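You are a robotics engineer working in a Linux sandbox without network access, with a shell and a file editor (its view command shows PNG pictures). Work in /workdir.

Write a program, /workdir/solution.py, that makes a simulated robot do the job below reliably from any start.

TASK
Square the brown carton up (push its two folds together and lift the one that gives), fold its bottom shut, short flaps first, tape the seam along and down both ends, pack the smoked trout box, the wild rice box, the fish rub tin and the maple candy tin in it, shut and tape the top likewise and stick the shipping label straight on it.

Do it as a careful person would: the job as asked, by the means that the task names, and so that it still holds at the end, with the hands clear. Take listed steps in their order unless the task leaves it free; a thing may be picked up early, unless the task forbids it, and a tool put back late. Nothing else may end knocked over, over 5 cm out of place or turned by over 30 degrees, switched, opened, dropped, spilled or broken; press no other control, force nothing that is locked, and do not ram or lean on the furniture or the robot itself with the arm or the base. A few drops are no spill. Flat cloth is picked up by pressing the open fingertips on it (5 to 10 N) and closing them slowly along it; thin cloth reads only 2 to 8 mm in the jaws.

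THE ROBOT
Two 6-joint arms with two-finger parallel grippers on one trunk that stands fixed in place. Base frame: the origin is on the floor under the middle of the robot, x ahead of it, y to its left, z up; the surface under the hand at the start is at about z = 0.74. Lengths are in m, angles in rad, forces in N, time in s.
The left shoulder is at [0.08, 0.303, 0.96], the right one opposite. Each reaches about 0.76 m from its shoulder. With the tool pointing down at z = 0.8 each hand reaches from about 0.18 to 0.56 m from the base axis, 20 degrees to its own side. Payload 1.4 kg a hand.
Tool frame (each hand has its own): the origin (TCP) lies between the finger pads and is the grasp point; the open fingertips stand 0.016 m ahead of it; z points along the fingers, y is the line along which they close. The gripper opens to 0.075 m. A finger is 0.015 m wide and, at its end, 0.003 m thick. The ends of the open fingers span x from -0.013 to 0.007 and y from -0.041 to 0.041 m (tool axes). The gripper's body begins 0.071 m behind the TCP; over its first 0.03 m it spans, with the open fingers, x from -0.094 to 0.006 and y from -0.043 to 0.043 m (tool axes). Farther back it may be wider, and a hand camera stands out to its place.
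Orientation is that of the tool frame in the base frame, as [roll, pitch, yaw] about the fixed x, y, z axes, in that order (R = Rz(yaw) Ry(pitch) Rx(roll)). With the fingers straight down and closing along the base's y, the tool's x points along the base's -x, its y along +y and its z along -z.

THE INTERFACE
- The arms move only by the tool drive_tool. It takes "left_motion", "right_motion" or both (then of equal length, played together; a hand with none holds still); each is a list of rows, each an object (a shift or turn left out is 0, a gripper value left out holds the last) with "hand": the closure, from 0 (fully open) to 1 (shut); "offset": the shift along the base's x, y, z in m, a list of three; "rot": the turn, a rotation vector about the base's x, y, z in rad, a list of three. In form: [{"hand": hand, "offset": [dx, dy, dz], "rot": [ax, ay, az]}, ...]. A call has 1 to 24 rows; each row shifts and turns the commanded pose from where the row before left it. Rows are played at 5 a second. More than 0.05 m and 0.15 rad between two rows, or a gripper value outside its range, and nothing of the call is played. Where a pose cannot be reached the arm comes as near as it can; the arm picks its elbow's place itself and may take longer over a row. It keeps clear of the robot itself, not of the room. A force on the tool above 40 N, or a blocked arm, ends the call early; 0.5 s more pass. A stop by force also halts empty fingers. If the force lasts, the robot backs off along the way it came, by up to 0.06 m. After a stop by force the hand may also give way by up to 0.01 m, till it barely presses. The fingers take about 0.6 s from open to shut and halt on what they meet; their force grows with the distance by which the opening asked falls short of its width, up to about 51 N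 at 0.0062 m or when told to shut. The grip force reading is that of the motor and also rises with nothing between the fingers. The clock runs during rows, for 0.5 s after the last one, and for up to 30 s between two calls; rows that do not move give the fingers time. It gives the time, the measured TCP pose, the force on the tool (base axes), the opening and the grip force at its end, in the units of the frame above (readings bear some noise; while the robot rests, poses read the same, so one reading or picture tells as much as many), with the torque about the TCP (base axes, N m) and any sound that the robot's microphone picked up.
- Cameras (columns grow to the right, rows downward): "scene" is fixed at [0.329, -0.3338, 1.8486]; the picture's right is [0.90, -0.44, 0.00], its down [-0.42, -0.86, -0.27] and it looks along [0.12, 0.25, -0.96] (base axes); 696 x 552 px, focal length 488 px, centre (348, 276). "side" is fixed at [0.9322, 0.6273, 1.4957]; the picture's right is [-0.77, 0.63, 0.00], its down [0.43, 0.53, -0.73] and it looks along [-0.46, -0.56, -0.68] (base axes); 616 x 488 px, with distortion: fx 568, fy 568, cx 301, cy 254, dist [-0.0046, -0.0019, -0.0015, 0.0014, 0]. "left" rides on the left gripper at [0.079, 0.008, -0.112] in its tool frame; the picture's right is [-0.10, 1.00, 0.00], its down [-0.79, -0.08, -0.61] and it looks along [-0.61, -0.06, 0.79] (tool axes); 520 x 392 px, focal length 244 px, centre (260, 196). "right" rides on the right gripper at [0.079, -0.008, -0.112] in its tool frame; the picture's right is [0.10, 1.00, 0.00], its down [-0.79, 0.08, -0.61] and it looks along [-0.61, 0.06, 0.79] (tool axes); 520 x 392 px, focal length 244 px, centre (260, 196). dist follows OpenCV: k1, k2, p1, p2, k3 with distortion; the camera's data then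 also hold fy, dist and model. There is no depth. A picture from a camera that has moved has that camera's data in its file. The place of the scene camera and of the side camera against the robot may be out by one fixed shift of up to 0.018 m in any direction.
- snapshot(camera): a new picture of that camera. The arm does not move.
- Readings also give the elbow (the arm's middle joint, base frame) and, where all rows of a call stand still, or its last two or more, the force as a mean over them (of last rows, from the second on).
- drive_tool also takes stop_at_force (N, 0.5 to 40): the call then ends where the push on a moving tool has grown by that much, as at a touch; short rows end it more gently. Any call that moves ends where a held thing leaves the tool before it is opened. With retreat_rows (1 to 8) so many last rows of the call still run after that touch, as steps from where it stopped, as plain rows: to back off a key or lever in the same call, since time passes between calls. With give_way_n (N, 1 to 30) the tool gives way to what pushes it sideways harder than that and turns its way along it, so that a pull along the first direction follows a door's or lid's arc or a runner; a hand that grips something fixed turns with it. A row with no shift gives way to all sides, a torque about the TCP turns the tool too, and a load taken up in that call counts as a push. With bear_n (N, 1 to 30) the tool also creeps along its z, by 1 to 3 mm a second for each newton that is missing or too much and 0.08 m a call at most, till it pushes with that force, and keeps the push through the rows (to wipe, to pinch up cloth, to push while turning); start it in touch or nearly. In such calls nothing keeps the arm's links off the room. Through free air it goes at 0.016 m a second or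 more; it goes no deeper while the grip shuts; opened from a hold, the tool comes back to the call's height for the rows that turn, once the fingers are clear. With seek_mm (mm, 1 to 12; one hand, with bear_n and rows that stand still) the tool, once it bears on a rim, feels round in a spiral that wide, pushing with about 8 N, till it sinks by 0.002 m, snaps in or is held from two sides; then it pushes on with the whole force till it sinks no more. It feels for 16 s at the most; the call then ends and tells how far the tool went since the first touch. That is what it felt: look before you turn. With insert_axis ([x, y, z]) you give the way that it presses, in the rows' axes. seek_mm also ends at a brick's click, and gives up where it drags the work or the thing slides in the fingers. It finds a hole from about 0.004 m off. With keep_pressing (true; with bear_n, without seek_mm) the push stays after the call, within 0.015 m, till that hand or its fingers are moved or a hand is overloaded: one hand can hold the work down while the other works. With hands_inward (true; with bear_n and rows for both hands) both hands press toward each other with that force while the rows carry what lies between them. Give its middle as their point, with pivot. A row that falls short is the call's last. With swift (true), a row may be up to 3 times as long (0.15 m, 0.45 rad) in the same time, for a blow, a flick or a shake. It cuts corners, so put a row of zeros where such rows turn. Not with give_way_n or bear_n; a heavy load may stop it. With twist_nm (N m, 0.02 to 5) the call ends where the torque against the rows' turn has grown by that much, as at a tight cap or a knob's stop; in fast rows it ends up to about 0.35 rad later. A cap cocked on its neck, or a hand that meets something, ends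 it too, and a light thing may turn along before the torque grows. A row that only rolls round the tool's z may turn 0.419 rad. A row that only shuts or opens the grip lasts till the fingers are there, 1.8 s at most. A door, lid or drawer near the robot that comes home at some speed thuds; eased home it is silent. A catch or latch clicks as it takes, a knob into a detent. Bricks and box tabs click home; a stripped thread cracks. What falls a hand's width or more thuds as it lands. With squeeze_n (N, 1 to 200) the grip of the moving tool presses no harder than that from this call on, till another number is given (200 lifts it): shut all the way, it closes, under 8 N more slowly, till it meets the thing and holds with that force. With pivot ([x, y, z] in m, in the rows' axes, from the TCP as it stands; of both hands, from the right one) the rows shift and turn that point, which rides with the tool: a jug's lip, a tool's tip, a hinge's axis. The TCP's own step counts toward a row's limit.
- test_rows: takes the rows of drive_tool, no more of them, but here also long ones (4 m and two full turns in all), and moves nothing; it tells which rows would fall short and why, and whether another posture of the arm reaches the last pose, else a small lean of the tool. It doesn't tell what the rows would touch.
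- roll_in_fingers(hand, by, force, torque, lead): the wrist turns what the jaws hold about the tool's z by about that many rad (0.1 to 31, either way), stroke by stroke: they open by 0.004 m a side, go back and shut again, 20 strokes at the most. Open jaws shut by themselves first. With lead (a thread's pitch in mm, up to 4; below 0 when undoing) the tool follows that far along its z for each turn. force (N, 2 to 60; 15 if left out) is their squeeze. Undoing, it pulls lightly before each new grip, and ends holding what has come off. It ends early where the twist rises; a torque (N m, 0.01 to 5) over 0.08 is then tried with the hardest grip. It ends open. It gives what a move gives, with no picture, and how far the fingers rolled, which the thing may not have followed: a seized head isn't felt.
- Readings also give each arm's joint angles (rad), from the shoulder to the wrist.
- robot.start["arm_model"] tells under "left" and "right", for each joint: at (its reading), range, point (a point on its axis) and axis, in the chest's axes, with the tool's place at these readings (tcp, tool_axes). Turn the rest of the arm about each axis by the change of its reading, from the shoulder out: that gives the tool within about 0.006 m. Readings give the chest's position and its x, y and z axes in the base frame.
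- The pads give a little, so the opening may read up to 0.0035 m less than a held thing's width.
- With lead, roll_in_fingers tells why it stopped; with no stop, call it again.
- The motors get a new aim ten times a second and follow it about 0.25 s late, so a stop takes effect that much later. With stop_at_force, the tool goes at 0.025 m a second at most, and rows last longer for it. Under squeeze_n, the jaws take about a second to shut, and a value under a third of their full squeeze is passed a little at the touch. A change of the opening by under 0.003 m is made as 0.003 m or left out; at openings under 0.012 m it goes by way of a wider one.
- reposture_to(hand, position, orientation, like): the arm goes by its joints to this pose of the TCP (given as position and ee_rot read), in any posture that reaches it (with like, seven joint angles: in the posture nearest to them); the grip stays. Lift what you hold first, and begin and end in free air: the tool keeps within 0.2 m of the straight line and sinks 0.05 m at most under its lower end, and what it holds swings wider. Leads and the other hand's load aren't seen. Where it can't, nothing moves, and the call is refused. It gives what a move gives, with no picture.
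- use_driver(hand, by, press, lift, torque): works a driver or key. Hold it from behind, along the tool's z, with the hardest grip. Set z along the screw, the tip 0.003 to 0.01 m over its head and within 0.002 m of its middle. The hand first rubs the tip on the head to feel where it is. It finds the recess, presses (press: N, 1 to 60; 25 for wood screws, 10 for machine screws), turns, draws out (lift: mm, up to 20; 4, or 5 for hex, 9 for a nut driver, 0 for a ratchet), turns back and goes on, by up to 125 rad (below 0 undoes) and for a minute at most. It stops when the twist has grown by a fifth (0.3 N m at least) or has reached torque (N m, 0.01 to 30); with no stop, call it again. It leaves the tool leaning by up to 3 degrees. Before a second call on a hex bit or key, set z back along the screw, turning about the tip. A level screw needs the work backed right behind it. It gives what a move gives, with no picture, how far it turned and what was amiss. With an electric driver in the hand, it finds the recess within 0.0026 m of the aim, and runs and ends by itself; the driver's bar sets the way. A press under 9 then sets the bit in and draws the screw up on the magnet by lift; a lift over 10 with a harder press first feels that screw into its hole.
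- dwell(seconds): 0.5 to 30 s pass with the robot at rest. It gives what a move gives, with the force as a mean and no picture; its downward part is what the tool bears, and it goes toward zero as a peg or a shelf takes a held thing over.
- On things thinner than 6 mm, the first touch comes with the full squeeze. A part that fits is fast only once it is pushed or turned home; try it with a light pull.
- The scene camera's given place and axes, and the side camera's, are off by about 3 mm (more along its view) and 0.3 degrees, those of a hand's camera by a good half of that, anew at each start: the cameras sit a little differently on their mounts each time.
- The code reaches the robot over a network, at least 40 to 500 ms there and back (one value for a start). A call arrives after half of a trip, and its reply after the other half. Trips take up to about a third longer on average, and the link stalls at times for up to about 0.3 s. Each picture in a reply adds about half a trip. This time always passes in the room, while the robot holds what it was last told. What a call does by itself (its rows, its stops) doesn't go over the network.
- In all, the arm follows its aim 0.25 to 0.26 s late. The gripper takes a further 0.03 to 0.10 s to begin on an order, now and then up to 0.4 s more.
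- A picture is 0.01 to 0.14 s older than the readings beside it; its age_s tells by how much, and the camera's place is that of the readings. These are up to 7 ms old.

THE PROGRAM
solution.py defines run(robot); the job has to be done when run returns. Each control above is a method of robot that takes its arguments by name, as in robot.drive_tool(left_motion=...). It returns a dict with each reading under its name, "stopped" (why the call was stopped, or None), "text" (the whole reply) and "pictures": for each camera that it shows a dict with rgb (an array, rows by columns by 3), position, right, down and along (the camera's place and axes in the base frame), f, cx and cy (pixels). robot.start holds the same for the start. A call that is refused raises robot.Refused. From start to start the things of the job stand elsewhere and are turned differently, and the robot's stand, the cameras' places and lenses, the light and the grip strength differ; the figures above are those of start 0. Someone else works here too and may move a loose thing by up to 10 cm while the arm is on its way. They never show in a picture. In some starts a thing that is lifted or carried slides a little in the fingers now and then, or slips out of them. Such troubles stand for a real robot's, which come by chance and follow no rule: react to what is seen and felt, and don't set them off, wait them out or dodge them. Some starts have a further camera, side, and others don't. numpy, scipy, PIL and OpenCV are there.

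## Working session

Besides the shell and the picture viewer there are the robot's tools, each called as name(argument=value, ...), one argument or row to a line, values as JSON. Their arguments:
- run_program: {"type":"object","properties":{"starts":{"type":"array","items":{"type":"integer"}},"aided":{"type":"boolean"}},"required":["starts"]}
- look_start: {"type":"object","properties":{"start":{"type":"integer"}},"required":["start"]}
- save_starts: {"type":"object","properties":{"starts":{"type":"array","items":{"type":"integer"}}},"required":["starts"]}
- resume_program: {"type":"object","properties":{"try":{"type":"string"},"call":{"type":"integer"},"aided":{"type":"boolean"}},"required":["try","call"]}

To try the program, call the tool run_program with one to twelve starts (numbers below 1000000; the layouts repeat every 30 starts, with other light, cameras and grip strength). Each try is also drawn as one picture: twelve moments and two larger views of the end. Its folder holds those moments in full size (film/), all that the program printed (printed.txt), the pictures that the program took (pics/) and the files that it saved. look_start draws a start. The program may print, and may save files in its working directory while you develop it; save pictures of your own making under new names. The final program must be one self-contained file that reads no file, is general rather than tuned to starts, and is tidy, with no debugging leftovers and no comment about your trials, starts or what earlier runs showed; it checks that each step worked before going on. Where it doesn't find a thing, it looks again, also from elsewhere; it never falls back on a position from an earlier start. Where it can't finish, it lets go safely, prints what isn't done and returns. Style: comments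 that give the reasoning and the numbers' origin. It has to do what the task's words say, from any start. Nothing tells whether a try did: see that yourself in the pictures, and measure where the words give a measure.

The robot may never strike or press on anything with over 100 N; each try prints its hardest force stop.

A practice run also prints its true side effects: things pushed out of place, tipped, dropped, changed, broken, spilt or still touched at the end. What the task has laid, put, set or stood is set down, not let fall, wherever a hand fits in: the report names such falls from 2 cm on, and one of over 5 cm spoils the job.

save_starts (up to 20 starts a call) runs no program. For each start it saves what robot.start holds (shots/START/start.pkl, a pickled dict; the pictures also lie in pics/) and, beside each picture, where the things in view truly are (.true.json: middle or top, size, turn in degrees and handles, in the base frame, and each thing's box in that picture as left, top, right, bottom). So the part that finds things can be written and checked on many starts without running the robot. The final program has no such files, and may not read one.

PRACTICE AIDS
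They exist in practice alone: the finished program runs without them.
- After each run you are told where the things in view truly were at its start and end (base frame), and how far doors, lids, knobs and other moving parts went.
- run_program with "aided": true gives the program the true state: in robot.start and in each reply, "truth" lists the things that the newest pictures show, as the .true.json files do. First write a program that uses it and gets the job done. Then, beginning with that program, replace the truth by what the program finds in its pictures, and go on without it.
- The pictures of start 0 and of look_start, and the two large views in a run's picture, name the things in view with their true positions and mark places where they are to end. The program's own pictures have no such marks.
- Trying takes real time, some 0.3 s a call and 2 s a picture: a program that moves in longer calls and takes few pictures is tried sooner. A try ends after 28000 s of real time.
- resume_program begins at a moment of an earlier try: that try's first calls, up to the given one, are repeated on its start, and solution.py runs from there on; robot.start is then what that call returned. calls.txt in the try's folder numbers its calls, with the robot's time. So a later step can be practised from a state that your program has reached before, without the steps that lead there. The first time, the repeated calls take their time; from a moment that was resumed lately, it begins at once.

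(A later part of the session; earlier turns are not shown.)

run_program(
  starts=[33,37,38,39,41,54,32,35,36,46,47,49],
  aided=true,
)

```text
start 33: the program ran to its end; ended at 1112 s after 609 calls; force stops 0; side effects: none; picture: runs/106_start33/film.png
truly, at the start (base frame, m): brown carton middle [0.33, 0.155, 0.742], turned -81.0 degrees; smoked trout box middle [0.346, 0.468, 0.754], turned 93.0 degrees; brown carton inside top [0.286, 0.148, 0.823], turned -81.0 degrees; wild rice box middle [0.483, 0.363, 0.758], turned -87.0 degrees; fish rub tin middle [0.586, 0.361, 0.759], turned -23.0 degrees; maple candy tin middle [0.469, 0.506, 0.759], turned 66.0 degrees; shipping label middle [0.55, -0.364, 0.815], turned -86.0 degrees; brown carton back bottom flap middle [0.265, -0.017, 0.751], turned to 0.0 degrees (shut 90.0, open 0.0); brown carton back wall middle [0.355, -0.003, 0.751], turned to 178.0 degrees (shut 90.0, open 0.0); brown carton front bottom flap middle [0.24, 0.14, 0.742], turned to 0.0 degrees (shut 90.0, open 0.0); brown carton left bottom flap middle [0.239, 0.171, 0.748], turned to 0.0 degrees (shut 90.0, open 0.0); brown carton left wall middle [0.325, 0.185, 0.748], turned to 2.0 degrees (shut 90.0, open 0.0); brown carton back top flap middle [0.445, 0.011, 0.751], turned to 0.0 degrees (shut 90.0, open 0.0); brown carton front top flap middle [0.42, 0.169, 0.742], turned to 0.0 degrees (shut 90.0, open 0.0); brown carton left top flap middle [0.412, 0.198, 0.748], turned to 0.0 degrees (shut 90.0, open 0.0); blue tape gun middle [0.43, -0.203, 0.769], turned 1.0 degrees
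truly, at the end (base frame, m): brown carton middle [0.523, 0.044, 0.792], turned -84.0 degrees; smoked trout box middle [0.434, 0.039, 0.757], turned 6.0 degrees; brown carton inside top [0.442, 0.036, 0.748], turned -84.0 degrees; wild rice box middle [0.435, 0.036, 0.789], turned -175.0 degrees; fish rub tin middle [0.397, 0.099, 0.767], turned -110.0 degrees; maple candy tin middle [0.472, 0.106, 0.767], turned -18.0 degrees; shipping label middle [0.405, 0.036, 0.845], turned 5.0 degrees
truly, parts that move: brown carton back bottom flap turns from 90 (shut) to 0 (open) degrees: 0 at the start, -19 to 90.6 on the way, 90 at the end; brown carton back wall turns from 90 (shut) to 0 (open) degrees: 178 at the start, 45 to 178 on the way, 88.2 at the end; brown carton front bottom flap turns from 90 (shut) to 0 (open) degrees: 0 at the start, -1.3 to 90.3 on the way, 90 at the end; brown carton left bottom flap turns from 90 (shut) to 0 (open) degrees: 0 at the start, -6 to 128.7 on the way, 89.7 at the end; brown carton left wall turns from 90 (shut) to 0 (open) degrees: 2 at the start, 2 to 135 on the way, 91.8 at the end; brown carton back top flap turns from 90 (shut) to 0 (open) degrees: 0 at the start, -1.4 to 90.3 on the way, 90.3 at the end; brown carton front top flap turns from 90 (shut) to 0 (open) degrees: 0 at the start, -0.7 to 90.4 on the way, 90.2 at the end; brown carton left top flap turns from 90 (shut) to 0 (open) degrees: 0 at the start, -5.8 to 127.4 on the way, 90 at the end
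609 ok

start 37: the program ran to its end; ended at 1208 s after 647 calls; force stops 0; side effects: none; picture: runs/106_start37/film.png
truly, at the start (base frame, m): brown carton middle [0.429, 0.0, 0.742], turned -81.0 degrees; smoked trout box middle [0.35, 0.425, 0.754], turned -100.0 degrees; brown carton inside top [0.385, -0.006, 0.823], turned -81.0 degrees; wild rice box middle [0.613, 0.388, 0.758], turned 32.0 degrees; fish rub tin middle [0.29, 0.184, 0.759], turned -152.0 degrees; maple candy tin middle [0.405, 0.289, 0.759], turned 40.0 degrees; shipping label middle [0.381, -0.528, 0.815], turned -74.0 degrees; label feeder middle [0.406, -0.521, 0.777], turned -74.0 degrees; brown carton left bottom flap middle [0.338, 0.017, 0.748], turned to 0.0 degrees (shut 90.0, open 0.0); brown carton left wall middle [0.424, 0.03, 0.748], turned to 2.0 degrees (shut 90.0, open 0.0); blue tape gun middle [0.512, -0.323, 0.769], turned -9.0 degrees; brown carton front bottom flap middle [0.338, -0.013, 0.742], turned to 0.0 degrees (shut 90.0, open 0.0); brown carton left top flap middle [0.511, 0.043, 0.748], turned to 0.0 degrees (shut 90.0, open 0.0); brown carton front top flap middle [0.519, 0.014, 0.742], turned to 0.0 degrees (shut 90.0, open 0.0); brown carton right bottom flap middle [0.371, -0.201, 0.745], turned to -0.0 degrees (shut 90.0, open 0.0); brown carton back bottom flap middle [0.362, -0.171, 0.751], turned to 0.0 degrees (shut 90.0, open 0.0)
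truly, at the end (base frame, m): brown carton middle [0.536, -0.104, 0.792], turned -87.0 degrees; smoked trout box middle [0.446, -0.107, 0.757], turned -177.0 degrees; brown carton inside top [0.454, -0.109, 0.748], turned -87.0 degrees; wild rice box middle [0.443, -0.107, 0.789], turned 3.0 degrees; fish rub tin middle [0.412, -0.043, 0.767], turned 126.0 degrees; maple candy tin middle [0.492, -0.035, 0.767], turned -74.0 degrees; shipping label middle [0.413, -0.112, 0.845], turned 3.0 degrees; label feeder middle [0.406, -0.521, 0.777], turned -74.0 degrees
truly, parts that move: brown carton left bottom flap turns from 90 (shut) to 0 (open) degrees: 0 at the start, -6.6 to 127.6 on the way, 89.7 at the end; brown carton left wall turns from 90 (shut) to 0 (open) degrees: 2 at the start, 2 to 135 on the way, 91.8 at the end; brown carton front bottom flap turns from 90 (shut) to 0 (open) degrees: 0 at the start, -0.8 to 90.3 on the way, 90 at the end; brown carton left top flap turns from 90 (shut) to 0 (open) degrees: 0 at the start, -6 to 126.9 on the way, 90 at the end; brown carton front top flap turns from 90 (shut) to 0 (open) degrees: 0 at the start, -1.1 to 90.4 on the way, 90.2 at the end; brown carton right bottom flap turns from 90 (shut) to 0 (open) degrees: -0 at the start, -0 to 155.9 on the way, 90.2 at the end; brown carton back bottom flap turns from 90 (shut) to 0 (open) degrees: 0 at the start, -18.4 to 90.6 on the way, 90 at the end; brown carton back wall turns from 90 (shut) to 0 (open) degrees: 178 at the start, 45 to 178 on the way, 88.2 at the end
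647 ok

start 38: the program ran to its end; ended at 1162 s after 642 calls; force stops 0; side effects: none; picture: runs/106_start38/film.png
truly, at the start (base frame, m): brown carton middle [0.382, -0.035, 0.742], turned -119.0 degrees; smoked trout box middle [0.355, 0.341, 0.754], turned 151.0 degrees; brown carton inside top [0.342, -0.014, 0.824], turned -119.0 degrees; wild rice box middle [0.301, 0.182, 0.758], turned 172.0 degrees; fish rub tin middle [0.456, 0.207, 0.759], turned -176.0 degrees; maple candy tin middle [0.538, 0.138, 0.759], turned 142.0 degrees; shipping label middle [0.325, -0.566, 0.815], turned -110.0 degrees; brown carton back wall middle [0.304, -0.175, 0.751], turned to 178.0 degrees (shut 90.0, open 0.0); brown carton back bottom flap middle [0.224, -0.13, 0.751], turned to 0.0 degrees (shut 90.0, open 0.0); brown carton back top flap middle [0.384, -0.219, 0.751], turned to 0.1 degrees (shut 90.0, open 0.0); brown carton left wall middle [0.396, -0.009, 0.749], turned to 2.0 degrees (shut 90.0, open 0.0); brown carton front bottom flap middle [0.302, 0.009, 0.742], turned to 0.0 degrees (shut 90.0, open 0.0); brown carton left bottom flap middle [0.32, 0.034, 0.749], turned to 0.0 degrees (shut 90.0, open 0.0); brown carton front top flap middle [0.461, -0.079, 0.742], turned to 0.0 degrees (shut 90.0, open 0.0); brown carton left top flap middle [0.473, -0.051, 0.749], turned to 0.0 degrees (shut 90.0, open 0.0); blue tape gun middle [0.424, -0.328, 0.769], turned -6.0 degrees
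truly, at the end (base frame, m): brown carton middle [0.53, -0.08, 0.792], turned -86.0 degrees; smoked trout box middle [0.438, -0.086, 0.757], turned -175.0 degrees; brown carton inside top [0.448, -0.086, 0.748], turned -86.0 degrees; wild rice box middle [0.439, -0.085, 0.789], turned -175.0 degrees; fish rub tin middle [0.405, -0.023, 0.767], turned 99.0 degrees; maple candy tin middle [0.487, -0.015, 0.767], turned 62.0 degrees; shipping label middle [0.41, -0.081, 0.845], turned 3.0 degrees; label feeder middle [0.349, -0.575, 0.777], turned -110.0 degrees; blue tape gun middle [0.422, -0.325, 0.769], turned -6.0 degrees
truly, parts that move: brown carton back wall turns from 90 (shut) to 0 (open) degrees: 178 at the start, 45 to 178 on the way, 88.2 at the end; brown carton back bottom flap turns from 90 (shut) to 0 (open) degrees: 0 at the start, -19.2 to 90.7 on the way, 90 at the end; brown carton back top flap turns from 90 (shut) to 0 (open) degrees: 0.1 at the start, -2.5 to 90.3 on the way, 90.3 at the end; brown carton left wall turns from 90 (shut) to 0 (open) degrees: 2 at the start, 2 to 135 on the way, 91.8 at the end; brown carton front bottom flap turns from 90 (shut) to 0 (open) degrees: 0 at the start, -0.5 to 90.3 on the way, 90 at the end; brown carton left bottom flap turns from 90 (shut) to 0 (open) degrees: 0 at the start, -5.5 to 125.8 on the way, 89.7 at the end; brown carton front top flap turns from 90 (shut) to 0 (open) degrees: 0 at the start, -2.1 to 90.4 on the way, 90.2 at the end; brown carton left top flap turns from 90 (shut) to 0 (open) degrees: 0 at the start, -5.5 to 127.4 on the way, 90 at the end
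642 ok

start 39: the program ran to its end; ended at 1281 s after 622 calls; force stops 0; side effects: none; picture: runs/106_start39/film.png
truly, at the start (base frame, m): smoked trout box middle [0.494, 0.433, 0.754], turned 149.0 degrees; brown carton inside top [0.414, 0.105, 0.823], turned -108.0 degrees; wild rice box middle [0.677, 0.391, 0.758], turned -89.0 degrees; fish rub tin middle [0.527, 0.288, 0.759], turned 164.0 degrees; maple candy tin middle [0.344, 0.409, 0.759], turned -23.0 degrees; shipping label middle [0.437, -0.426, 0.815], turned -93.0 degrees; brown carton back bottom flap middle [0.32, -0.032, 0.751], turned to 0.0 degrees (shut 90.0, open 0.0); brown carton back wall middle [0.407, -0.061, 0.751], turned to 178.0 degrees (shut 90.0, open 0.0); brown carton front bottom flap middle [0.369, 0.12, 0.742], turned to 0.0 degrees (shut 90.0, open 0.0); brown carton left bottom flap middle [0.382, 0.147, 0.748], turned to 0.0 degrees (shut 90.0, open 0.0); brown carton back top flap middle [0.494, -0.089, 0.751], turned to 0.0 degrees (shut 90.0, open 0.0); brown carton left wall middle [0.466, 0.12, 0.748], turned to 2.0 degrees (shut 90.0, open 0.0); brown carton front top flap middle [0.543, 0.063, 0.742], turned to 0.0 degrees (shut 90.0, open 0.0); brown carton left top flap middle [0.549, 0.093, 0.748], turned to 0.0 degrees (shut 90.0, open 0.0); blue tape gun middle [0.519, -0.24, 0.769], turned 2.0 degrees
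truly, at the end (base frame, m): brown carton middle [0.528, 0.003, 0.792], turned -85.0 degrees; smoked trout box middle [0.437, -0.004, 0.757], turned -176.0 degrees; brown carton inside top [0.447, -0.003, 0.748], turned -85.0 degrees; wild rice box middle [0.439, -0.002, 0.789], turned -174.0 degrees; fish rub tin middle [0.404, 0.061, 0.767], turned 80.0 degrees; maple candy tin middle [0.483, 0.068, 0.767], turned -108.0 degrees; shipping label middle [0.408, -0.01, 0.845], turned 4.0 degrees; label feeder middle [0.463, -0.428, 0.777], turned -93.0 degrees
truly, parts that move: brown carton back bottom flap turns from 90 (shut) to 0 (open) degrees: 0 at the start, -20.2 to 90.4 on the way, 90 at the end; brown carton back wall turns from 90 (shut) to 0 (open) degrees: 178 at the start, 45 to 178 on the way, 88.2 at the end; brown carton front bottom flap turns from 90 (shut) to 0 (open) degrees: 0 at the start, 0 to 90.3 on the way, 90 at the end; brown carton left bottom flap turns from 90 (shut) to 0 (open) degrees: 0 at the start, -5.1 to 128.8 on the way, 89.7 at the end; brown carton back top flap turns from 90 (shut) to 0 (open) degrees: 0 at the start, -1.5 to 90.3 on the way, 90.3 at the end; brown carton left wall turns from 90 (shut) to 0 (open) degrees: 2 at the start, 2 to 135 on the way, 91.8 at the end; brown carton front top flap turns from 90 (shut) to 0 (open) degrees: 0 at the start, -2.2 to 90.4 on the way, 90.2 at the end; brown carton left top flap turns from 90 (shut) to 0 (open) degrees: 0 at the start, -5.2 to 124 on the way, 90 at the end
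622 ok

start 41: the program ran to its end; ended at 1397 s after 718 calls; force stops 0; side effects: none; picture: runs/106_start41/film.png
truly, at the start (base frame, m): brown carton middle [0.405, -0.051, 0.742], turned -86.0 degrees; smoked trout box middle [0.433, 0.128, 0.754], turned -162.0 degrees; brown carton inside top [0.36, -0.054, 0.823], turned -86.0 degrees; wild rice box middle [0.492, 0.255, 0.758], turned 57.0 degrees; fish rub tin middle [0.663, 0.203, 0.759], turned -176.0 degrees; maple candy tin middle [0.591, 0.055, 0.759], turned -115.0 degrees; shipping label middle [0.423, -0.573, 0.815], turned -98.0 degrees; brown carton back bottom flap middle [0.324, -0.216, 0.751], turned to 0.0 degrees (shut 90.0, open 0.0); brown carton back wall middle [0.415, -0.21, 0.751], turned to 178.0 degrees (shut 90.0, open 0.0); brown carton right bottom flap middle [0.33, -0.246, 0.745], turned to -0.0 degrees (shut 90.0, open 0.0); brown carton right wall middle [0.417, -0.241, 0.745], turned to 2.0 degrees (shut 90.0, open 0.0); brown carton front bottom flap middle [0.314, -0.057, 0.742], turned to 0.0 degrees (shut 90.0, open 0.0); brown carton back top flap middle [0.506, -0.205, 0.751], turned to 0.0 degrees (shut 90.0, open 0.0); brown carton left bottom flap middle [0.316, -0.026, 0.748], turned to 0.0 degrees (shut 90.0, open 0.0); brown carton left wall middle [0.403, -0.021, 0.748], turned to 2.0 degrees (shut 90.0, open 0.0); brown carton right top flap middle [0.504, -0.235, 0.745], turned to -0.0 degrees (shut 90.0, open 0.0)
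truly, at the end (base frame, m): brown carton middle [0.529, -0.101, 0.792], turned -87.0 degrees; smoked trout box middle [0.441, -0.102, 0.757], turned -176.0 degrees; brown carton inside top [0.447, -0.106, 0.748], turned -87.0 degrees; wild rice box middle [0.437, -0.102, 0.789], turned 4.0 degrees; maple candy tin middle [0.483, -0.035, 0.767], turned 162.0 degrees; shipping label middle [0.421, -0.11, 0.845], turned 2.0 degrees; label feeder middle [0.449, -0.577, 0.777], turned -97.0 degrees
truly, parts that move: brown carton back bottom flap turns from 90 (shut) to 0 (open) degrees: 0 at the start, -19.5 to 90.7 on the way, 90 at the end; brown carton back wall turns from 90 (shut) to 0 (open) degrees: 178 at the start, 45 to 178 on the way, 88.2 at the end; brown carton right bottom flap turns from 90 (shut) to 0 (open) degrees: -0 at the start, -0.3 to 154.6 on the way, 90.2 at the end; brown carton right wall turns from 90 (shut) to 0 (open) degrees: 2 at the start, 2 to 135 on the way, 91.8 at the end; brown carton front bottom flap turns from 90 (shut) to 0 (open) degrees: 0 at the start, -1.4 to 90.3 on the way, 90 at the end; brown carton back top flap turns from 90 (shut) to 0 (open) degrees: 0 at the start, -3 to 90.3 on the way, 90.3 at the end; brown carton left bottom flap turns from 90 (shut) to 0 (open) degrees: 0 at the start, -5.8 to 125.9 on the way, 89.7 at the end; brown carton left wall turns from 90 (shut) to 0 (open) degrees: 2 at the start, 2 to 135 on the way, 91.8 at the end
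718 ok

start 54: the program ran to its end; ended at 1109 s after 604 calls; force stops 0; side effects: none; picture: runs/106_start54/film.png
truly, at the start (base frame, m): brown carton middle [0.363, 0.12, 0.742], turned -88.0 degrees; smoked trout box middle [0.348, 0.335, 0.754], turned -68.0 degrees; brown carton inside top [0.318, 0.119, 0.823], turned -88.0 degrees; wild rice box middle [0.565, 0.333, 0.758], turned -127.0 degrees; fish rub tin middle [0.623, 0.178, 0.759], turned -59.0 degrees; maple candy tin middle [0.525, 0.216, 0.759], turned 88.0 degrees; shipping label middle [0.364, -0.497, 0.815], turned -57.0 degrees; brown carton back bottom flap middle [0.276, -0.042, 0.751], turned to 0.0 degrees (shut 90.0, open 0.0); brown carton back wall middle [0.367, -0.04, 0.751], turned to 178.0 degrees (shut 90.0, open 0.0); brown carton left bottom flap middle [0.274, 0.148, 0.748], turned to 0.0 degrees (shut 90.0, open 0.0); brown carton left wall middle [0.362, 0.15, 0.748], turned to 2.0 degrees (shut 90.0, open 0.0); brown carton front bottom flap middle [0.271, 0.117, 0.742], turned to 0.0 degrees (shut 90.0, open 0.0); brown carton back top flap middle [0.458, -0.037, 0.751], turned to 0.0 degrees (shut 90.0, open 0.0); brown carton left top flap middle [0.449, 0.152, 0.748], turned to 0.0 degrees (shut 90.0, open 0.0); brown carton front top flap middle [0.454, 0.122, 0.742], turned to 0.0 degrees (shut 90.0, open 0.0); blue tape gun middle [0.442, -0.299, 0.769], turned 6.0 degrees
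truly, at the end (base frame, m): brown carton middle [0.528, -0.052, 0.792], turned -86.0 degrees; smoked trout box middle [0.439, -0.056, 0.757], turned -175.0 degrees; brown carton inside top [0.447, -0.058, 0.748], turned -86.0 degrees; wild rice box middle [0.439, -0.057, 0.789], turned -174.0 degrees; fish rub tin middle [0.401, 0.008, 0.767], turned -145.0 degrees; maple candy tin middle [0.481, 0.014, 0.767], turned 3.0 degrees; shipping label middle [0.407, -0.058, 0.845], turned 5.0 degrees; label feeder middle [0.385, -0.483, 0.777], turned -57.0 degrees
truly, parts that move: brown carton back bottom flap turns from 90 (shut) to 0 (open) degrees: 0 at the start, -19.1 to 90.7 on the way, 90 at the end; brown carton back wall turns from 90 (shut) to 0 (open) degrees: 178 at the start, 45 to 178 on the way, 88.2 at the end; brown carton left bottom flap turns from 90 (shut) to 0 (open) degrees: 0 at the start, -5.5 to 131.1 on the way, 89.7 at the end; brown carton left wall turns from 90 (shut) to 0 (open) degrees: 2 at the start, 2 to 135 on the way, 91.8 at the end; brown carton front bottom flap turns from 90 (shut) to 0 (open) degrees: 0 at the start, -0.9 to 90.3 on the way, 90 at the end; brown carton back top flap turns from 90 (shut) to 0 (open) degrees: 0 at the start, -1.9 to 90.3 on the way, 90.3 at the end; brown carton left top flap turns from 90 (shut) to 0 (open) degrees: 0 at the start, -5.8 to 127.9 on the way, 90 at the end; brown carton front top flap turns from 90 (shut) to 0 (open) degrees: 0 at the start, -0.4 to 90.4 on the way, 90.2 at the end
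604 ok

start 32: the program ran to its end; ended at 1179 s after 613 calls; force stops 0; side effects: none; picture: runs/106_start32/film.png
truly, at the start (base frame, m): brown carton middle [0.442, -0.006, 0.742], turned -77.0 degrees; smoked trout box middle [0.325, 0.241, 0.754], turned 119.0 degrees; brown carton inside top [0.399, -0.016, 0.823], turned -77.0 degrees; wild rice box middle [0.462, 0.411, 0.758], turned 36.0 degrees; fish rub tin middle [0.47, 0.194, 0.759], turned 95.0 degrees; maple candy tin middle [0.607, 0.275, 0.759], turned 88.0 degrees; shipping label middle [0.552, -0.555, 0.815], turned -110.0 degrees; brown carton back bottom flap middle [0.39, -0.182, 0.751], turned to 0.0 degrees (shut 90.0, open 0.0); brown carton front bottom flap middle [0.353, -0.026, 0.742], turned to 0.0 degrees (shut 90.0, open 0.0); brown carton left bottom flap middle [0.35, 0.004, 0.748], turned to 0.0 degrees (shut 90.0, open 0.0); brown carton back wall middle [0.479, -0.161, 0.751], turned to 178.0 degrees (shut 90.0, open 0.0); brown carton left wall middle [0.435, 0.024, 0.748], turned to 2.0 degrees (shut 90.0, open 0.0); brown carton back top flap middle [0.568, -0.14, 0.751], turned to 0.0 degrees (shut 90.0, open 0.0); brown carton front top flap middle [0.531, 0.015, 0.742], turned to 0.0 degrees (shut 90.0, open 0.0); brown carton left top flap middle [0.52, 0.044, 0.748], turned to 0.0 degrees (shut 90.0, open 0.0); blue tape gun middle [0.405, -0.379, 0.769], turned 1.0 degrees
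truly, at the end (base frame, m): brown carton middle [0.536, -0.104, 0.792], turned -86.0 degrees; smoked trout box middle [0.445, -0.109, 0.757], turned -175.0 degrees; brown carton inside top [0.454, -0.11, 0.748], turned -86.0 degrees; wild rice box middle [0.447, -0.105, 0.789], turned 4.0 degrees; fish rub tin middle [0.411, -0.044, 0.767], turned 10.0 degrees; maple candy tin middle [0.489, -0.04, 0.767], turned 2.0 degrees; shipping label middle [0.415, -0.113, 0.845], turned 5.0 degrees; blue tape gun middle [0.403, -0.381, 0.769], turned 2.0 degrees
truly, parts that move: brown carton back bottom flap turns from 90 (shut) to 0 (open) degrees: 0 at the start, -18.4 to 90.4 on the way, 90 at the end; brown carton front bottom flap turns from 90 (shut) to 0 (open) degrees: 0 at the start, -1.4 to 90.3 on the way, 90 at the end; brown carton left bottom flap turns from 90 (shut) to 0 (open) degrees: 0 at the start, -5.5 to 125.3 on the way, 89.7 at the end; brown carton back wall turns from 90 (shut) to 0 (open) degrees: 178 at the start, 45 to 178 on the way, 88.3 at the end; brown carton left wall turns from 90 (shut) to 0 (open) degrees: 2 at the start, 2 to 135 on the way, 91.7 at the end; brown carton back top flap turns from 90 (shut) to 0 (open) degrees: 0 at the start, -2.8 to 90.3 on the way, 90.3 at the end; brown carton front top flap turns from 90 (shut) to 0 (open) degrees: 0 at the start, -1.2 to 90.4 on the way, 90.2 at the end; brown carton left top flap turns from 90 (shut) to 0 (open) degrees: 0 at the start, -5.9 to 124.3 on the way, 90 at the end
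613 ok

start 35: the program ran to its end; ended at 1299 s after 667 calls; force stops 0; side effects: none; picture: runs/106_start35/film.png
truly, at the start (base frame, m): brown carton middle [0.498, 0.147, 0.742], turned -103.0 degrees; smoked trout box middle [0.314, 0.424, 0.754], turned 12.0 degrees; brown carton inside top [0.455, 0.157, 0.823], turned -103.0 degrees; wild rice box middle [0.476, 0.348, 0.758], turned -121.0 degrees; fish rub tin middle [0.323, 0.285, 0.759], turned -102.0 degrees; maple candy tin middle [0.31, 0.178, 0.759], turned -116.0 degrees; shipping label middle [0.365, -0.429, 0.815], turned -109.0 degrees; brown carton back bottom flap middle [0.373, 0.012, 0.751], turned to 0.0 degrees (shut 90.0, open 0.0); brown carton left bottom flap middle [0.42, 0.196, 0.748], turned to 0.0 degrees (shut 90.0, open 0.0); brown carton back wall middle [0.462, -0.009, 0.751], turned to 178.0 degrees (shut 90.0, open 0.0); brown carton front bottom flap middle [0.409, 0.168, 0.742], turned to 0.0 degrees (shut 90.0, open 0.0); brown carton left wall middle [0.505, 0.176, 0.748], turned to 2.0 degrees (shut 90.0, open 0.0); blue tape gun middle [0.431, -0.237, 0.769], turned 3.0 degrees; brown carton back top flap middle [0.551, -0.029, 0.751], turned to 0.0 degrees (shut 90.0, open 0.0); brown carton left top flap middle [0.59, 0.157, 0.748], turned to 0.0 degrees (shut 90.0, open 0.0); brown carton front top flap middle [0.587, 0.126, 0.742], turned to 0.0 degrees (shut 90.0, open 0.0)
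truly, at the end (base frame, m): brown carton middle [0.529, 0.01, 0.792], turned -86.0 degrees; smoked trout box middle [0.439, 0.006, 0.757], turned 4.0 degrees; brown carton inside top [0.447, 0.005, 0.748], turned -86.0 degrees; wild rice box middle [0.441, 0.007, 0.789], turned -175.0 degrees; fish rub tin middle [0.403, 0.075, 0.767], turned 172.0 degrees; maple candy tin middle [0.48, 0.078, 0.767], turned 158.0 degrees; shipping label middle [0.411, 0.006, 0.845], turned 2.0 degrees; label feeder middle [0.389, -0.437, 0.777], turned -109.0 degrees
truly, parts that move: brown carton back bottom flap turns from 90 (shut) to 0 (open) degrees: 0 at the start, -18.7 to 90.5 on the way, 90 at the end; brown carton left bottom flap turns from 90 (shut) to 0 (open) degrees: 0 at the start, -5.4 to 128.9 on the way, 89.7 at the end; brown carton back wall turns from 90 (shut) to 0 (open) degrees: 178 at the start, 45 to 178 on the way, 88.3 at the end; brown carton front bottom flap turns from 90 (shut) to 0 (open) degrees: 0 at the start, -1.5 to 90.3 on the way, 90 at the end; brown carton left wall turns from 90 (shut) to 0 (open) degrees: 2 at the start, 2 to 135 on the way, 91.7 at the end; brown carton back top flap turns from 90 (shut) to 0 (open) degrees: 0 at the start, -1.5 to 90.3 on the way, 90.3 at the end; brown carton left top flap turns from 90 (shut) to 0 (open) degrees: 0 at the start, -5.9 to 126.1 on the way, 90 at the end; brown carton front top flap turns from 90 (shut) to 0 (open) degrees: 0 at the start, -1.3 to 90.4 on the way, 90.2 at the end
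667 ok

start 36: the program ran to its end; ended at 1251 s after 636 calls; force stops 0; side effects: none; picture: runs/106_start36/film.png
truly, at the start (base frame, m): brown carton middle [0.468, 0.098, 0.742], turned -81.0 degrees; smoked trout box middle [0.306, 0.443, 0.754], turned -101.0 degrees; brown carton inside top [0.424, 0.09, 0.823], turned -81.0 degrees; wild rice box middle [0.491, 0.323, 0.758], turned 97.0 degrees; fish rub tin middle [0.423, 0.432, 0.759], turned 29.0 degrees; maple candy tin middle [0.53, 0.439, 0.759], turned -96.0 degrees; shipping label middle [0.374, -0.471, 0.815], turned -88.0 degrees; brown carton back bottom flap middle [0.404, -0.075, 0.751], turned to 0.0 degrees (shut 90.0, open 0.0); brown carton front bottom flap middle [0.378, 0.083, 0.742], turned to 0.0 degrees (shut 90.0, open 0.0); brown carton left bottom flap middle [0.377, 0.113, 0.748], turned to 0.0 degrees (shut 90.0, open 0.0); brown carton right bottom flap middle [0.413, -0.104, 0.745], turned to -0.0 degrees (shut 90.0, open 0.0); brown carton back wall middle [0.494, -0.06, 0.751], turned to 178.0 degrees (shut 90.0, open 0.0); brown carton left wall middle [0.463, 0.127, 0.748], turned to 2.0 degrees (shut 90.0, open 0.0); blue tape gun middle [0.432, -0.274, 0.769], turned 22.0 degrees; brown carton left top flap middle [0.55, 0.141, 0.748], turned to 0.0 degrees (shut 90.0, open 0.0); brown carton back top flap middle [0.584, -0.045, 0.751], turned to 0.0 degrees (shut 90.0, open 0.0)
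truly, at the end (base frame, m): brown carton middle [0.525, -0.009, 0.792], turned -85.0 degrees; brown carton inside top [0.444, -0.017, 0.748], turned -85.0 degrees; wild rice box middle [0.435, -0.012, 0.789], turned 5.0 degrees; fish rub tin middle [0.4, 0.044, 0.767], turned -55.0 degrees; maple candy tin middle [0.479, 0.057, 0.767], turned 179.0 degrees; shipping label middle [0.41, -0.021, 0.845], turned 6.0 degrees; label feeder middle [0.4, -0.47, 0.777], turned -88.0 degrees
truly, parts that move: brown carton back bottom flap turns from 90 (shut) to 0 (open) degrees: 0 at the start, -18.8 to 90.4 on the way, 90 at the end; brown carton front bottom flap turns from 90 (shut) to 0 (open) degrees: 0 at the start, 0 to 90.3 on the way, 90 at the end; brown carton left bottom flap turns from 90 (shut) to 0 (open) degrees: 0 at the start, -6 to 125.4 on the way, 89.7 at the end; brown carton right bottom flap turns from 90 (shut) to 0 (open) degrees: -0 at the start, -0 to 156.7 on the way, 91.8 at the end; brown carton back wall turns from 90 (shut) to 0 (open) degrees: 178 at the start, 45 to 178 on the way, 88.2 at the end; brown carton left wall turns from 90 (shut) to 0 (open) degrees: 2 at the start, 2 to 135 on the way, 91.8 at the end; brown carton left top flap turns from 90 (shut) to 0 (open) degrees: 0 at the start, -5.7 to 122.9 on the way, 90 at the end; brown carton back top flap turns from 90 (shut) to 0 (open) degrees: 0 at the start, -1.6 to 90.3 on the way, 90.3 at the end
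636 ok

start 46: the program ran to its end; ended at 799 s after 373 calls; force stops 0; side effects: none; picture: runs/106_start46/film.png
truly, at the start (base frame, m): brown carton middle [0.38, 0.1, 0.742], turned -90.0 degrees; smoked trout box middle [0.27, 0.33, 0.754], turned -87.0 degrees; brown carton inside top [0.335, 0.1, 0.823], turned -90.0 degrees; wild rice box middle [0.368, 0.288, 0.758], turned 86.0 degrees; fish rub tin middle [0.447, 0.401, 0.759], turned 83.0 degrees; maple candy tin middle [0.357, 0.432, 0.759], turned 81.0 degrees; shipping label middle [0.385, -0.43, 0.815], turned -90.0 degrees; brown carton back bottom flap middle [0.289, -0.06, 0.751], turned to 0.0 degrees (shut 90.0, open 0.0); brown carton left bottom flap middle [0.293, 0.13, 0.748], turned to 0.0 degrees (shut 90.0, open 0.0); brown carton back wall middle [0.38, -0.06, 0.751], turned to 178.0 degrees (shut 90.0, open 0.0); brown carton front bottom flap middle [0.289, 0.1, 0.742], turned to 0.0 degrees (shut 90.0, open 0.0); brown carton left wall middle [0.38, 0.13, 0.748], turned to 2.0 degrees (shut 90.0, open 0.0); brown carton left top flap middle [0.467, 0.13, 0.748], turned to 0.0 degrees (shut 90.0, open 0.0); brown carton back top flap middle [0.471, -0.06, 0.751], turned to 0.0 degrees (shut 90.0, open 0.0); brown carton right top flap middle [0.467, -0.09, 0.745], turned to -0.0 degrees (shut 90.0, open 0.0); brown carton front top flap middle [0.471, 0.1, 0.742], turned to 0.0 degrees (shut 90.0, open 0.0)
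truly, at the end (base frame, m): brown carton middle [0.345, 0.259, 0.871], turned -70.0 degrees; smoked trout box middle [0.462, 0.508, 0.754], turned 180.0 degrees; brown carton inside top [0.422, 0.287, 0.916], turned -70.0 degrees; wild rice box middle [0.327, 0.4, 0.758], turned 22.0 degrees; fish rub tin middle [0.435, 0.444, 0.759], turned 78.0 degrees; maple candy tin middle [0.345, 0.462, 0.759], turned 78.0 degrees; shipping label middle [0.385, -0.43, 0.815], turned -90.0 degrees; blue tape gun middle [0.231, -0.452, 0.769], turned -94.0 degrees; label feeder middle [0.411, -0.43, 0.777], turned -90.0 degrees; brown carton left bottom flap middle [0.399, 0.357, 0.918], turned to 90.2 degrees (shut 90.0, open 0.0); brown carton left wall middle [0.384, 0.395, 0.871], turned to 92.2 degrees (shut 90.0, open 0.0); brown carton back bottom flap middle [0.459, 0.306, 0.922], turned to 89.9 degrees (shut 90.0, open 0.0); brown carton back wall middle [0.497, 0.32, 0.871], turned to 87.8 degrees (shut 90.0, open 0.0); brown carton front bottom flap middle [0.384, 0.273, 0.922], turned to 90.3 degrees (shut 90.0, open 0.0); brown carton left top flap middle [0.385, 0.394, 0.784], turned to 1.9 degrees (shut 90.0, open 0.0); brown carton right bottom flap middle [0.444, 0.222, 0.915], turned to 94.8 degrees (shut 90.0, open 0.0)
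truly, parts that move: brown carton back bottom flap turns from 90 (shut) to 0 (open) degrees: 0 at the start, -19 to 90.4 on the way, 89.9 at the end; brown carton left bottom flap turns from 90 (shut) to 0 (open) degrees: 0 at the start, -5.7 to 128.1 on the way, 90.2 at the end; brown carton back wall turns from 90 (shut) to 0 (open) degrees: 178 at the start, 45 to 178 on the way, 87.8 at the end; brown carton front bottom flap turns from 90 (shut) to 0 (open) degrees: 0 at the start, -1.5 to 90.4 on the way, 90.3 at the end; brown carton left wall turns from 90 (shut) to 0 (open) degrees: 2 at the start, 2 to 135 on the way, 92.2 at the end; brown carton left top flap turns from 90 (shut) to 0 (open) degrees: 0 at the start, 0 to 1.9 on the way, 1.9 at the end; brown carton back top flap turns from 90 (shut) to 0 (open) degrees: 0 at the start, -1.2 to 2.4 on the way, 1.1 at the end; brown carton right top flap turns from 90 (shut) to 0 (open) degrees: -0 at the start, -0 to -0 on the way, 0 at the end
371 FAILED an arm stopped (stopped in row 2 (right hand): the arm was blocked (arm near the robot's body); the commanded pose is now the measured one) @tape_bottom:1983 tape_seam:1970 park:422 travel:387

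start 47: the program ran to its end; ended at 1294 s after 657 calls; force stops 0; side effects: none; picture: runs/106_start47/film.png
truly, at the start (base frame, m): brown carton middle [0.48, 0.0, 0.742], turned -90.0 degrees; smoked trout box middle [0.364, 0.272, 0.754], turned -78.0 degrees; brown carton inside top [0.435, 0.0, 0.823], turned -90.0 degrees; wild rice box middle [0.477, 0.293, 0.758], turned 51.0 degrees; fish rub tin middle [0.635, 0.278, 0.759], turned 116.0 degrees; maple candy tin middle [0.61, 0.19, 0.759], turned 130.0 degrees; shipping label middle [0.485, -0.53, 0.815], turned -90.0 degrees; brown carton front bottom flap middle [0.389, 0.0, 0.742], turned to 0.0 degrees (shut 90.0, open 0.0); brown carton back bottom flap middle [0.389, -0.16, 0.751], turned to 0.0 degrees (shut 90.0, open 0.0); brown carton left bottom flap middle [0.393, 0.03, 0.748], turned to 0.0 degrees (shut 90.0, open 0.0); brown carton right bottom flap middle [0.393, -0.19, 0.745], turned to -0.0 degrees (shut 90.0, open 0.0); brown carton back wall middle [0.48, -0.16, 0.751], turned to 178.0 degrees (shut 90.0, open 0.0); brown carton left wall middle [0.48, 0.03, 0.748], turned to 2.0 degrees (shut 90.0, open 0.0); brown carton right wall middle [0.48, -0.19, 0.745], turned to 2.0 degrees (shut 90.0, open 0.0); brown carton left top flap middle [0.567, 0.03, 0.748], turned to 0.0 degrees (shut 90.0, open 0.0); brown carton front top flap middle [0.571, 0.0, 0.742], turned to 0.0 degrees (shut 90.0, open 0.0)
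truly, at the end (base frame, m): brown carton middle [0.526, -0.108, 0.792], turned -86.0 degrees; brown carton inside top [0.444, -0.114, 0.748], turned -86.0 degrees; wild rice box middle [0.441, -0.11, 0.789], turned 5.0 degrees; fish rub tin middle [0.404, -0.048, 0.767], turned 31.0 degrees; maple candy tin middle [0.484, -0.039, 0.767], turned 54.0 degrees; shipping label middle [0.41, -0.118, 0.845], turned 2.0 degrees; label feeder middle [0.511, -0.53, 0.777], turned -90.0 degrees
truly, parts that move: brown carton front bottom flap turns from 90 (shut) to 0 (open) degrees: 0 at the start, -1.4 to 90.3 on the way, 90 at the end; brown carton back bottom flap turns from 90 (shut) to 0 (open) degrees: 0 at the start, -19.3 to 90.6 on the way, 90 at the end; brown carton left bottom flap turns from 90 (shut) to 0 (open) degrees: 0 at the start, -5.7 to 130.4 on the way, 89.7 at the end; brown carton right bottom flap turns from 90 (shut) to 0 (open) degrees: -0 at the start, -0.4 to 155.6 on the way, 90.8 at the end; brown carton back wall turns from 90 (shut) to 0 (open) degrees: 178 at the start, 45 to 178 on the way, 88.2 at the end; brown carton left wall turns from 90 (shut) to 0 (open) degrees: 2 at the start, 2 to 135 on the way, 91.8 at the end; brown carton right wall turns from 90 (shut) to 0 (open) degrees: 2 at the start, 2 to 135 on the way, 91.8 at the end; brown carton left top flap turns from 90 (shut) to 0 (open) degrees: 0 at the start, -5.5 to 125.2 on the way, 90 at the end
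657 ok

start 49: the program ran to its end; ended at 732 s after 384 calls; force stops 0; side effects: post trout was dropped, not set down; smoked trout box was let fall 7 cm into its place; picture: runs/106_start49/film.png
truly, at the start (base frame, m): brown carton middle [0.298, 0.118, 0.742], turned -74.0 degrees; smoked trout box middle [0.236, 0.407, 0.754], turned -85.0 degrees; brown carton inside top [0.256, 0.105, 0.823], turned -74.0 degrees; wild rice box middle [0.359, 0.424, 0.758], turned 171.0 degrees; fish rub tin middle [0.401, 0.308, 0.759], turned -86.0 degrees; maple candy tin middle [0.502, 0.335, 0.759], turned -58.0 degrees; shipping label middle [0.459, -0.416, 0.815], turned -112.0 degrees; brown carton back bottom flap middle [0.256, -0.061, 0.751], turned to 0.0 degrees (shut 90.0, open 0.0); brown carton back wall middle [0.343, -0.036, 0.751], turned to 178.0 degrees (shut 90.0, open 0.0); brown carton front bottom flap middle [0.211, 0.092, 0.742], turned to 0.0 degrees (shut 90.0, open 0.0); brown carton left bottom flap middle [0.206, 0.122, 0.748], turned to 0.0 degrees (shut 90.0, open 0.0); brown carton left wall middle [0.29, 0.147, 0.748], turned to 2.0 degrees (shut 90.0, open 0.0); brown carton back top flap middle [0.431, -0.01, 0.751], turned to 0.0 degrees (shut 90.0, open 0.0); brown carton front top flap middle [0.386, 0.144, 0.742], turned to 0.0 degrees (shut 90.0, open 0.0); brown carton left top flap middle [0.374, 0.171, 0.748], turned to 0.0 degrees (shut 90.0, open 0.0); blue tape gun middle [0.369, -0.238, 0.769], turned -6.0 degrees
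truly, at the end (base frame, m): brown carton middle [0.483, 0.016, 0.792], turned -89.0 degrees; smoked trout box middle [0.361, 0.52, 0.8], turned 168.0 degrees; brown carton inside top [0.401, 0.015, 0.748], turned -89.0 degrees; wild rice box middle [0.359, 0.424, 0.758], turned 171.0 degrees; fish rub tin middle [0.307, 0.342, 0.759], turned -88.0 degrees; maple candy tin middle [0.502, 0.335, 0.759], turned -58.0 degrees; shipping label middle [0.459, -0.416, 0.815], turned -112.0 degrees; blue tape gun middle [0.268, -0.368, 0.769], turned -95.0 degrees; label feeder middle [0.483, -0.425, 0.777], turned -112.0 degrees
truly, parts that move: brown carton back bottom flap turns from 90 (shut) to 0 (open) degrees: 0 at the start, -19.3 to 90.8 on the way, 90 at the end; brown carton back wall turns from 90 (shut) to 0 (open) degrees: 178 at the start, 45 to 178 on the way, 87.8 at the end; brown carton front bottom flap turns from 90 (shut) to 0 (open) degrees: 0 at the start, -0.7 to 90.4 on the way, 90.3 at the end; brown carton left bottom flap turns from 90 (shut) to 0 (open) degrees: 0 at the start, -6 to 138.6 on the way, 90 at the end; brown carton left wall turns from 90 (shut) to 0 (open) degrees: 2 at the start, 2 to 135 on the way, 92.2 at the end; brown carton back top flap turns from 90 (shut) to 0 (open) degrees: 0 at the start, -0.3 to 1.4 on the way, 0.5 at the end; brown carton front top flap turns from 90 (shut) to 0 (open) degrees: 0 at the start, 0 to 4.4 on the way, 0.5 at the end; brown carton left top flap turns from 90 (shut) to 0 (open) degrees: 0 at the start, -0.1 to 0.1 on the way, 0 at the end
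382 FAILED the smoked trout box could not be packed @pack:2094
```

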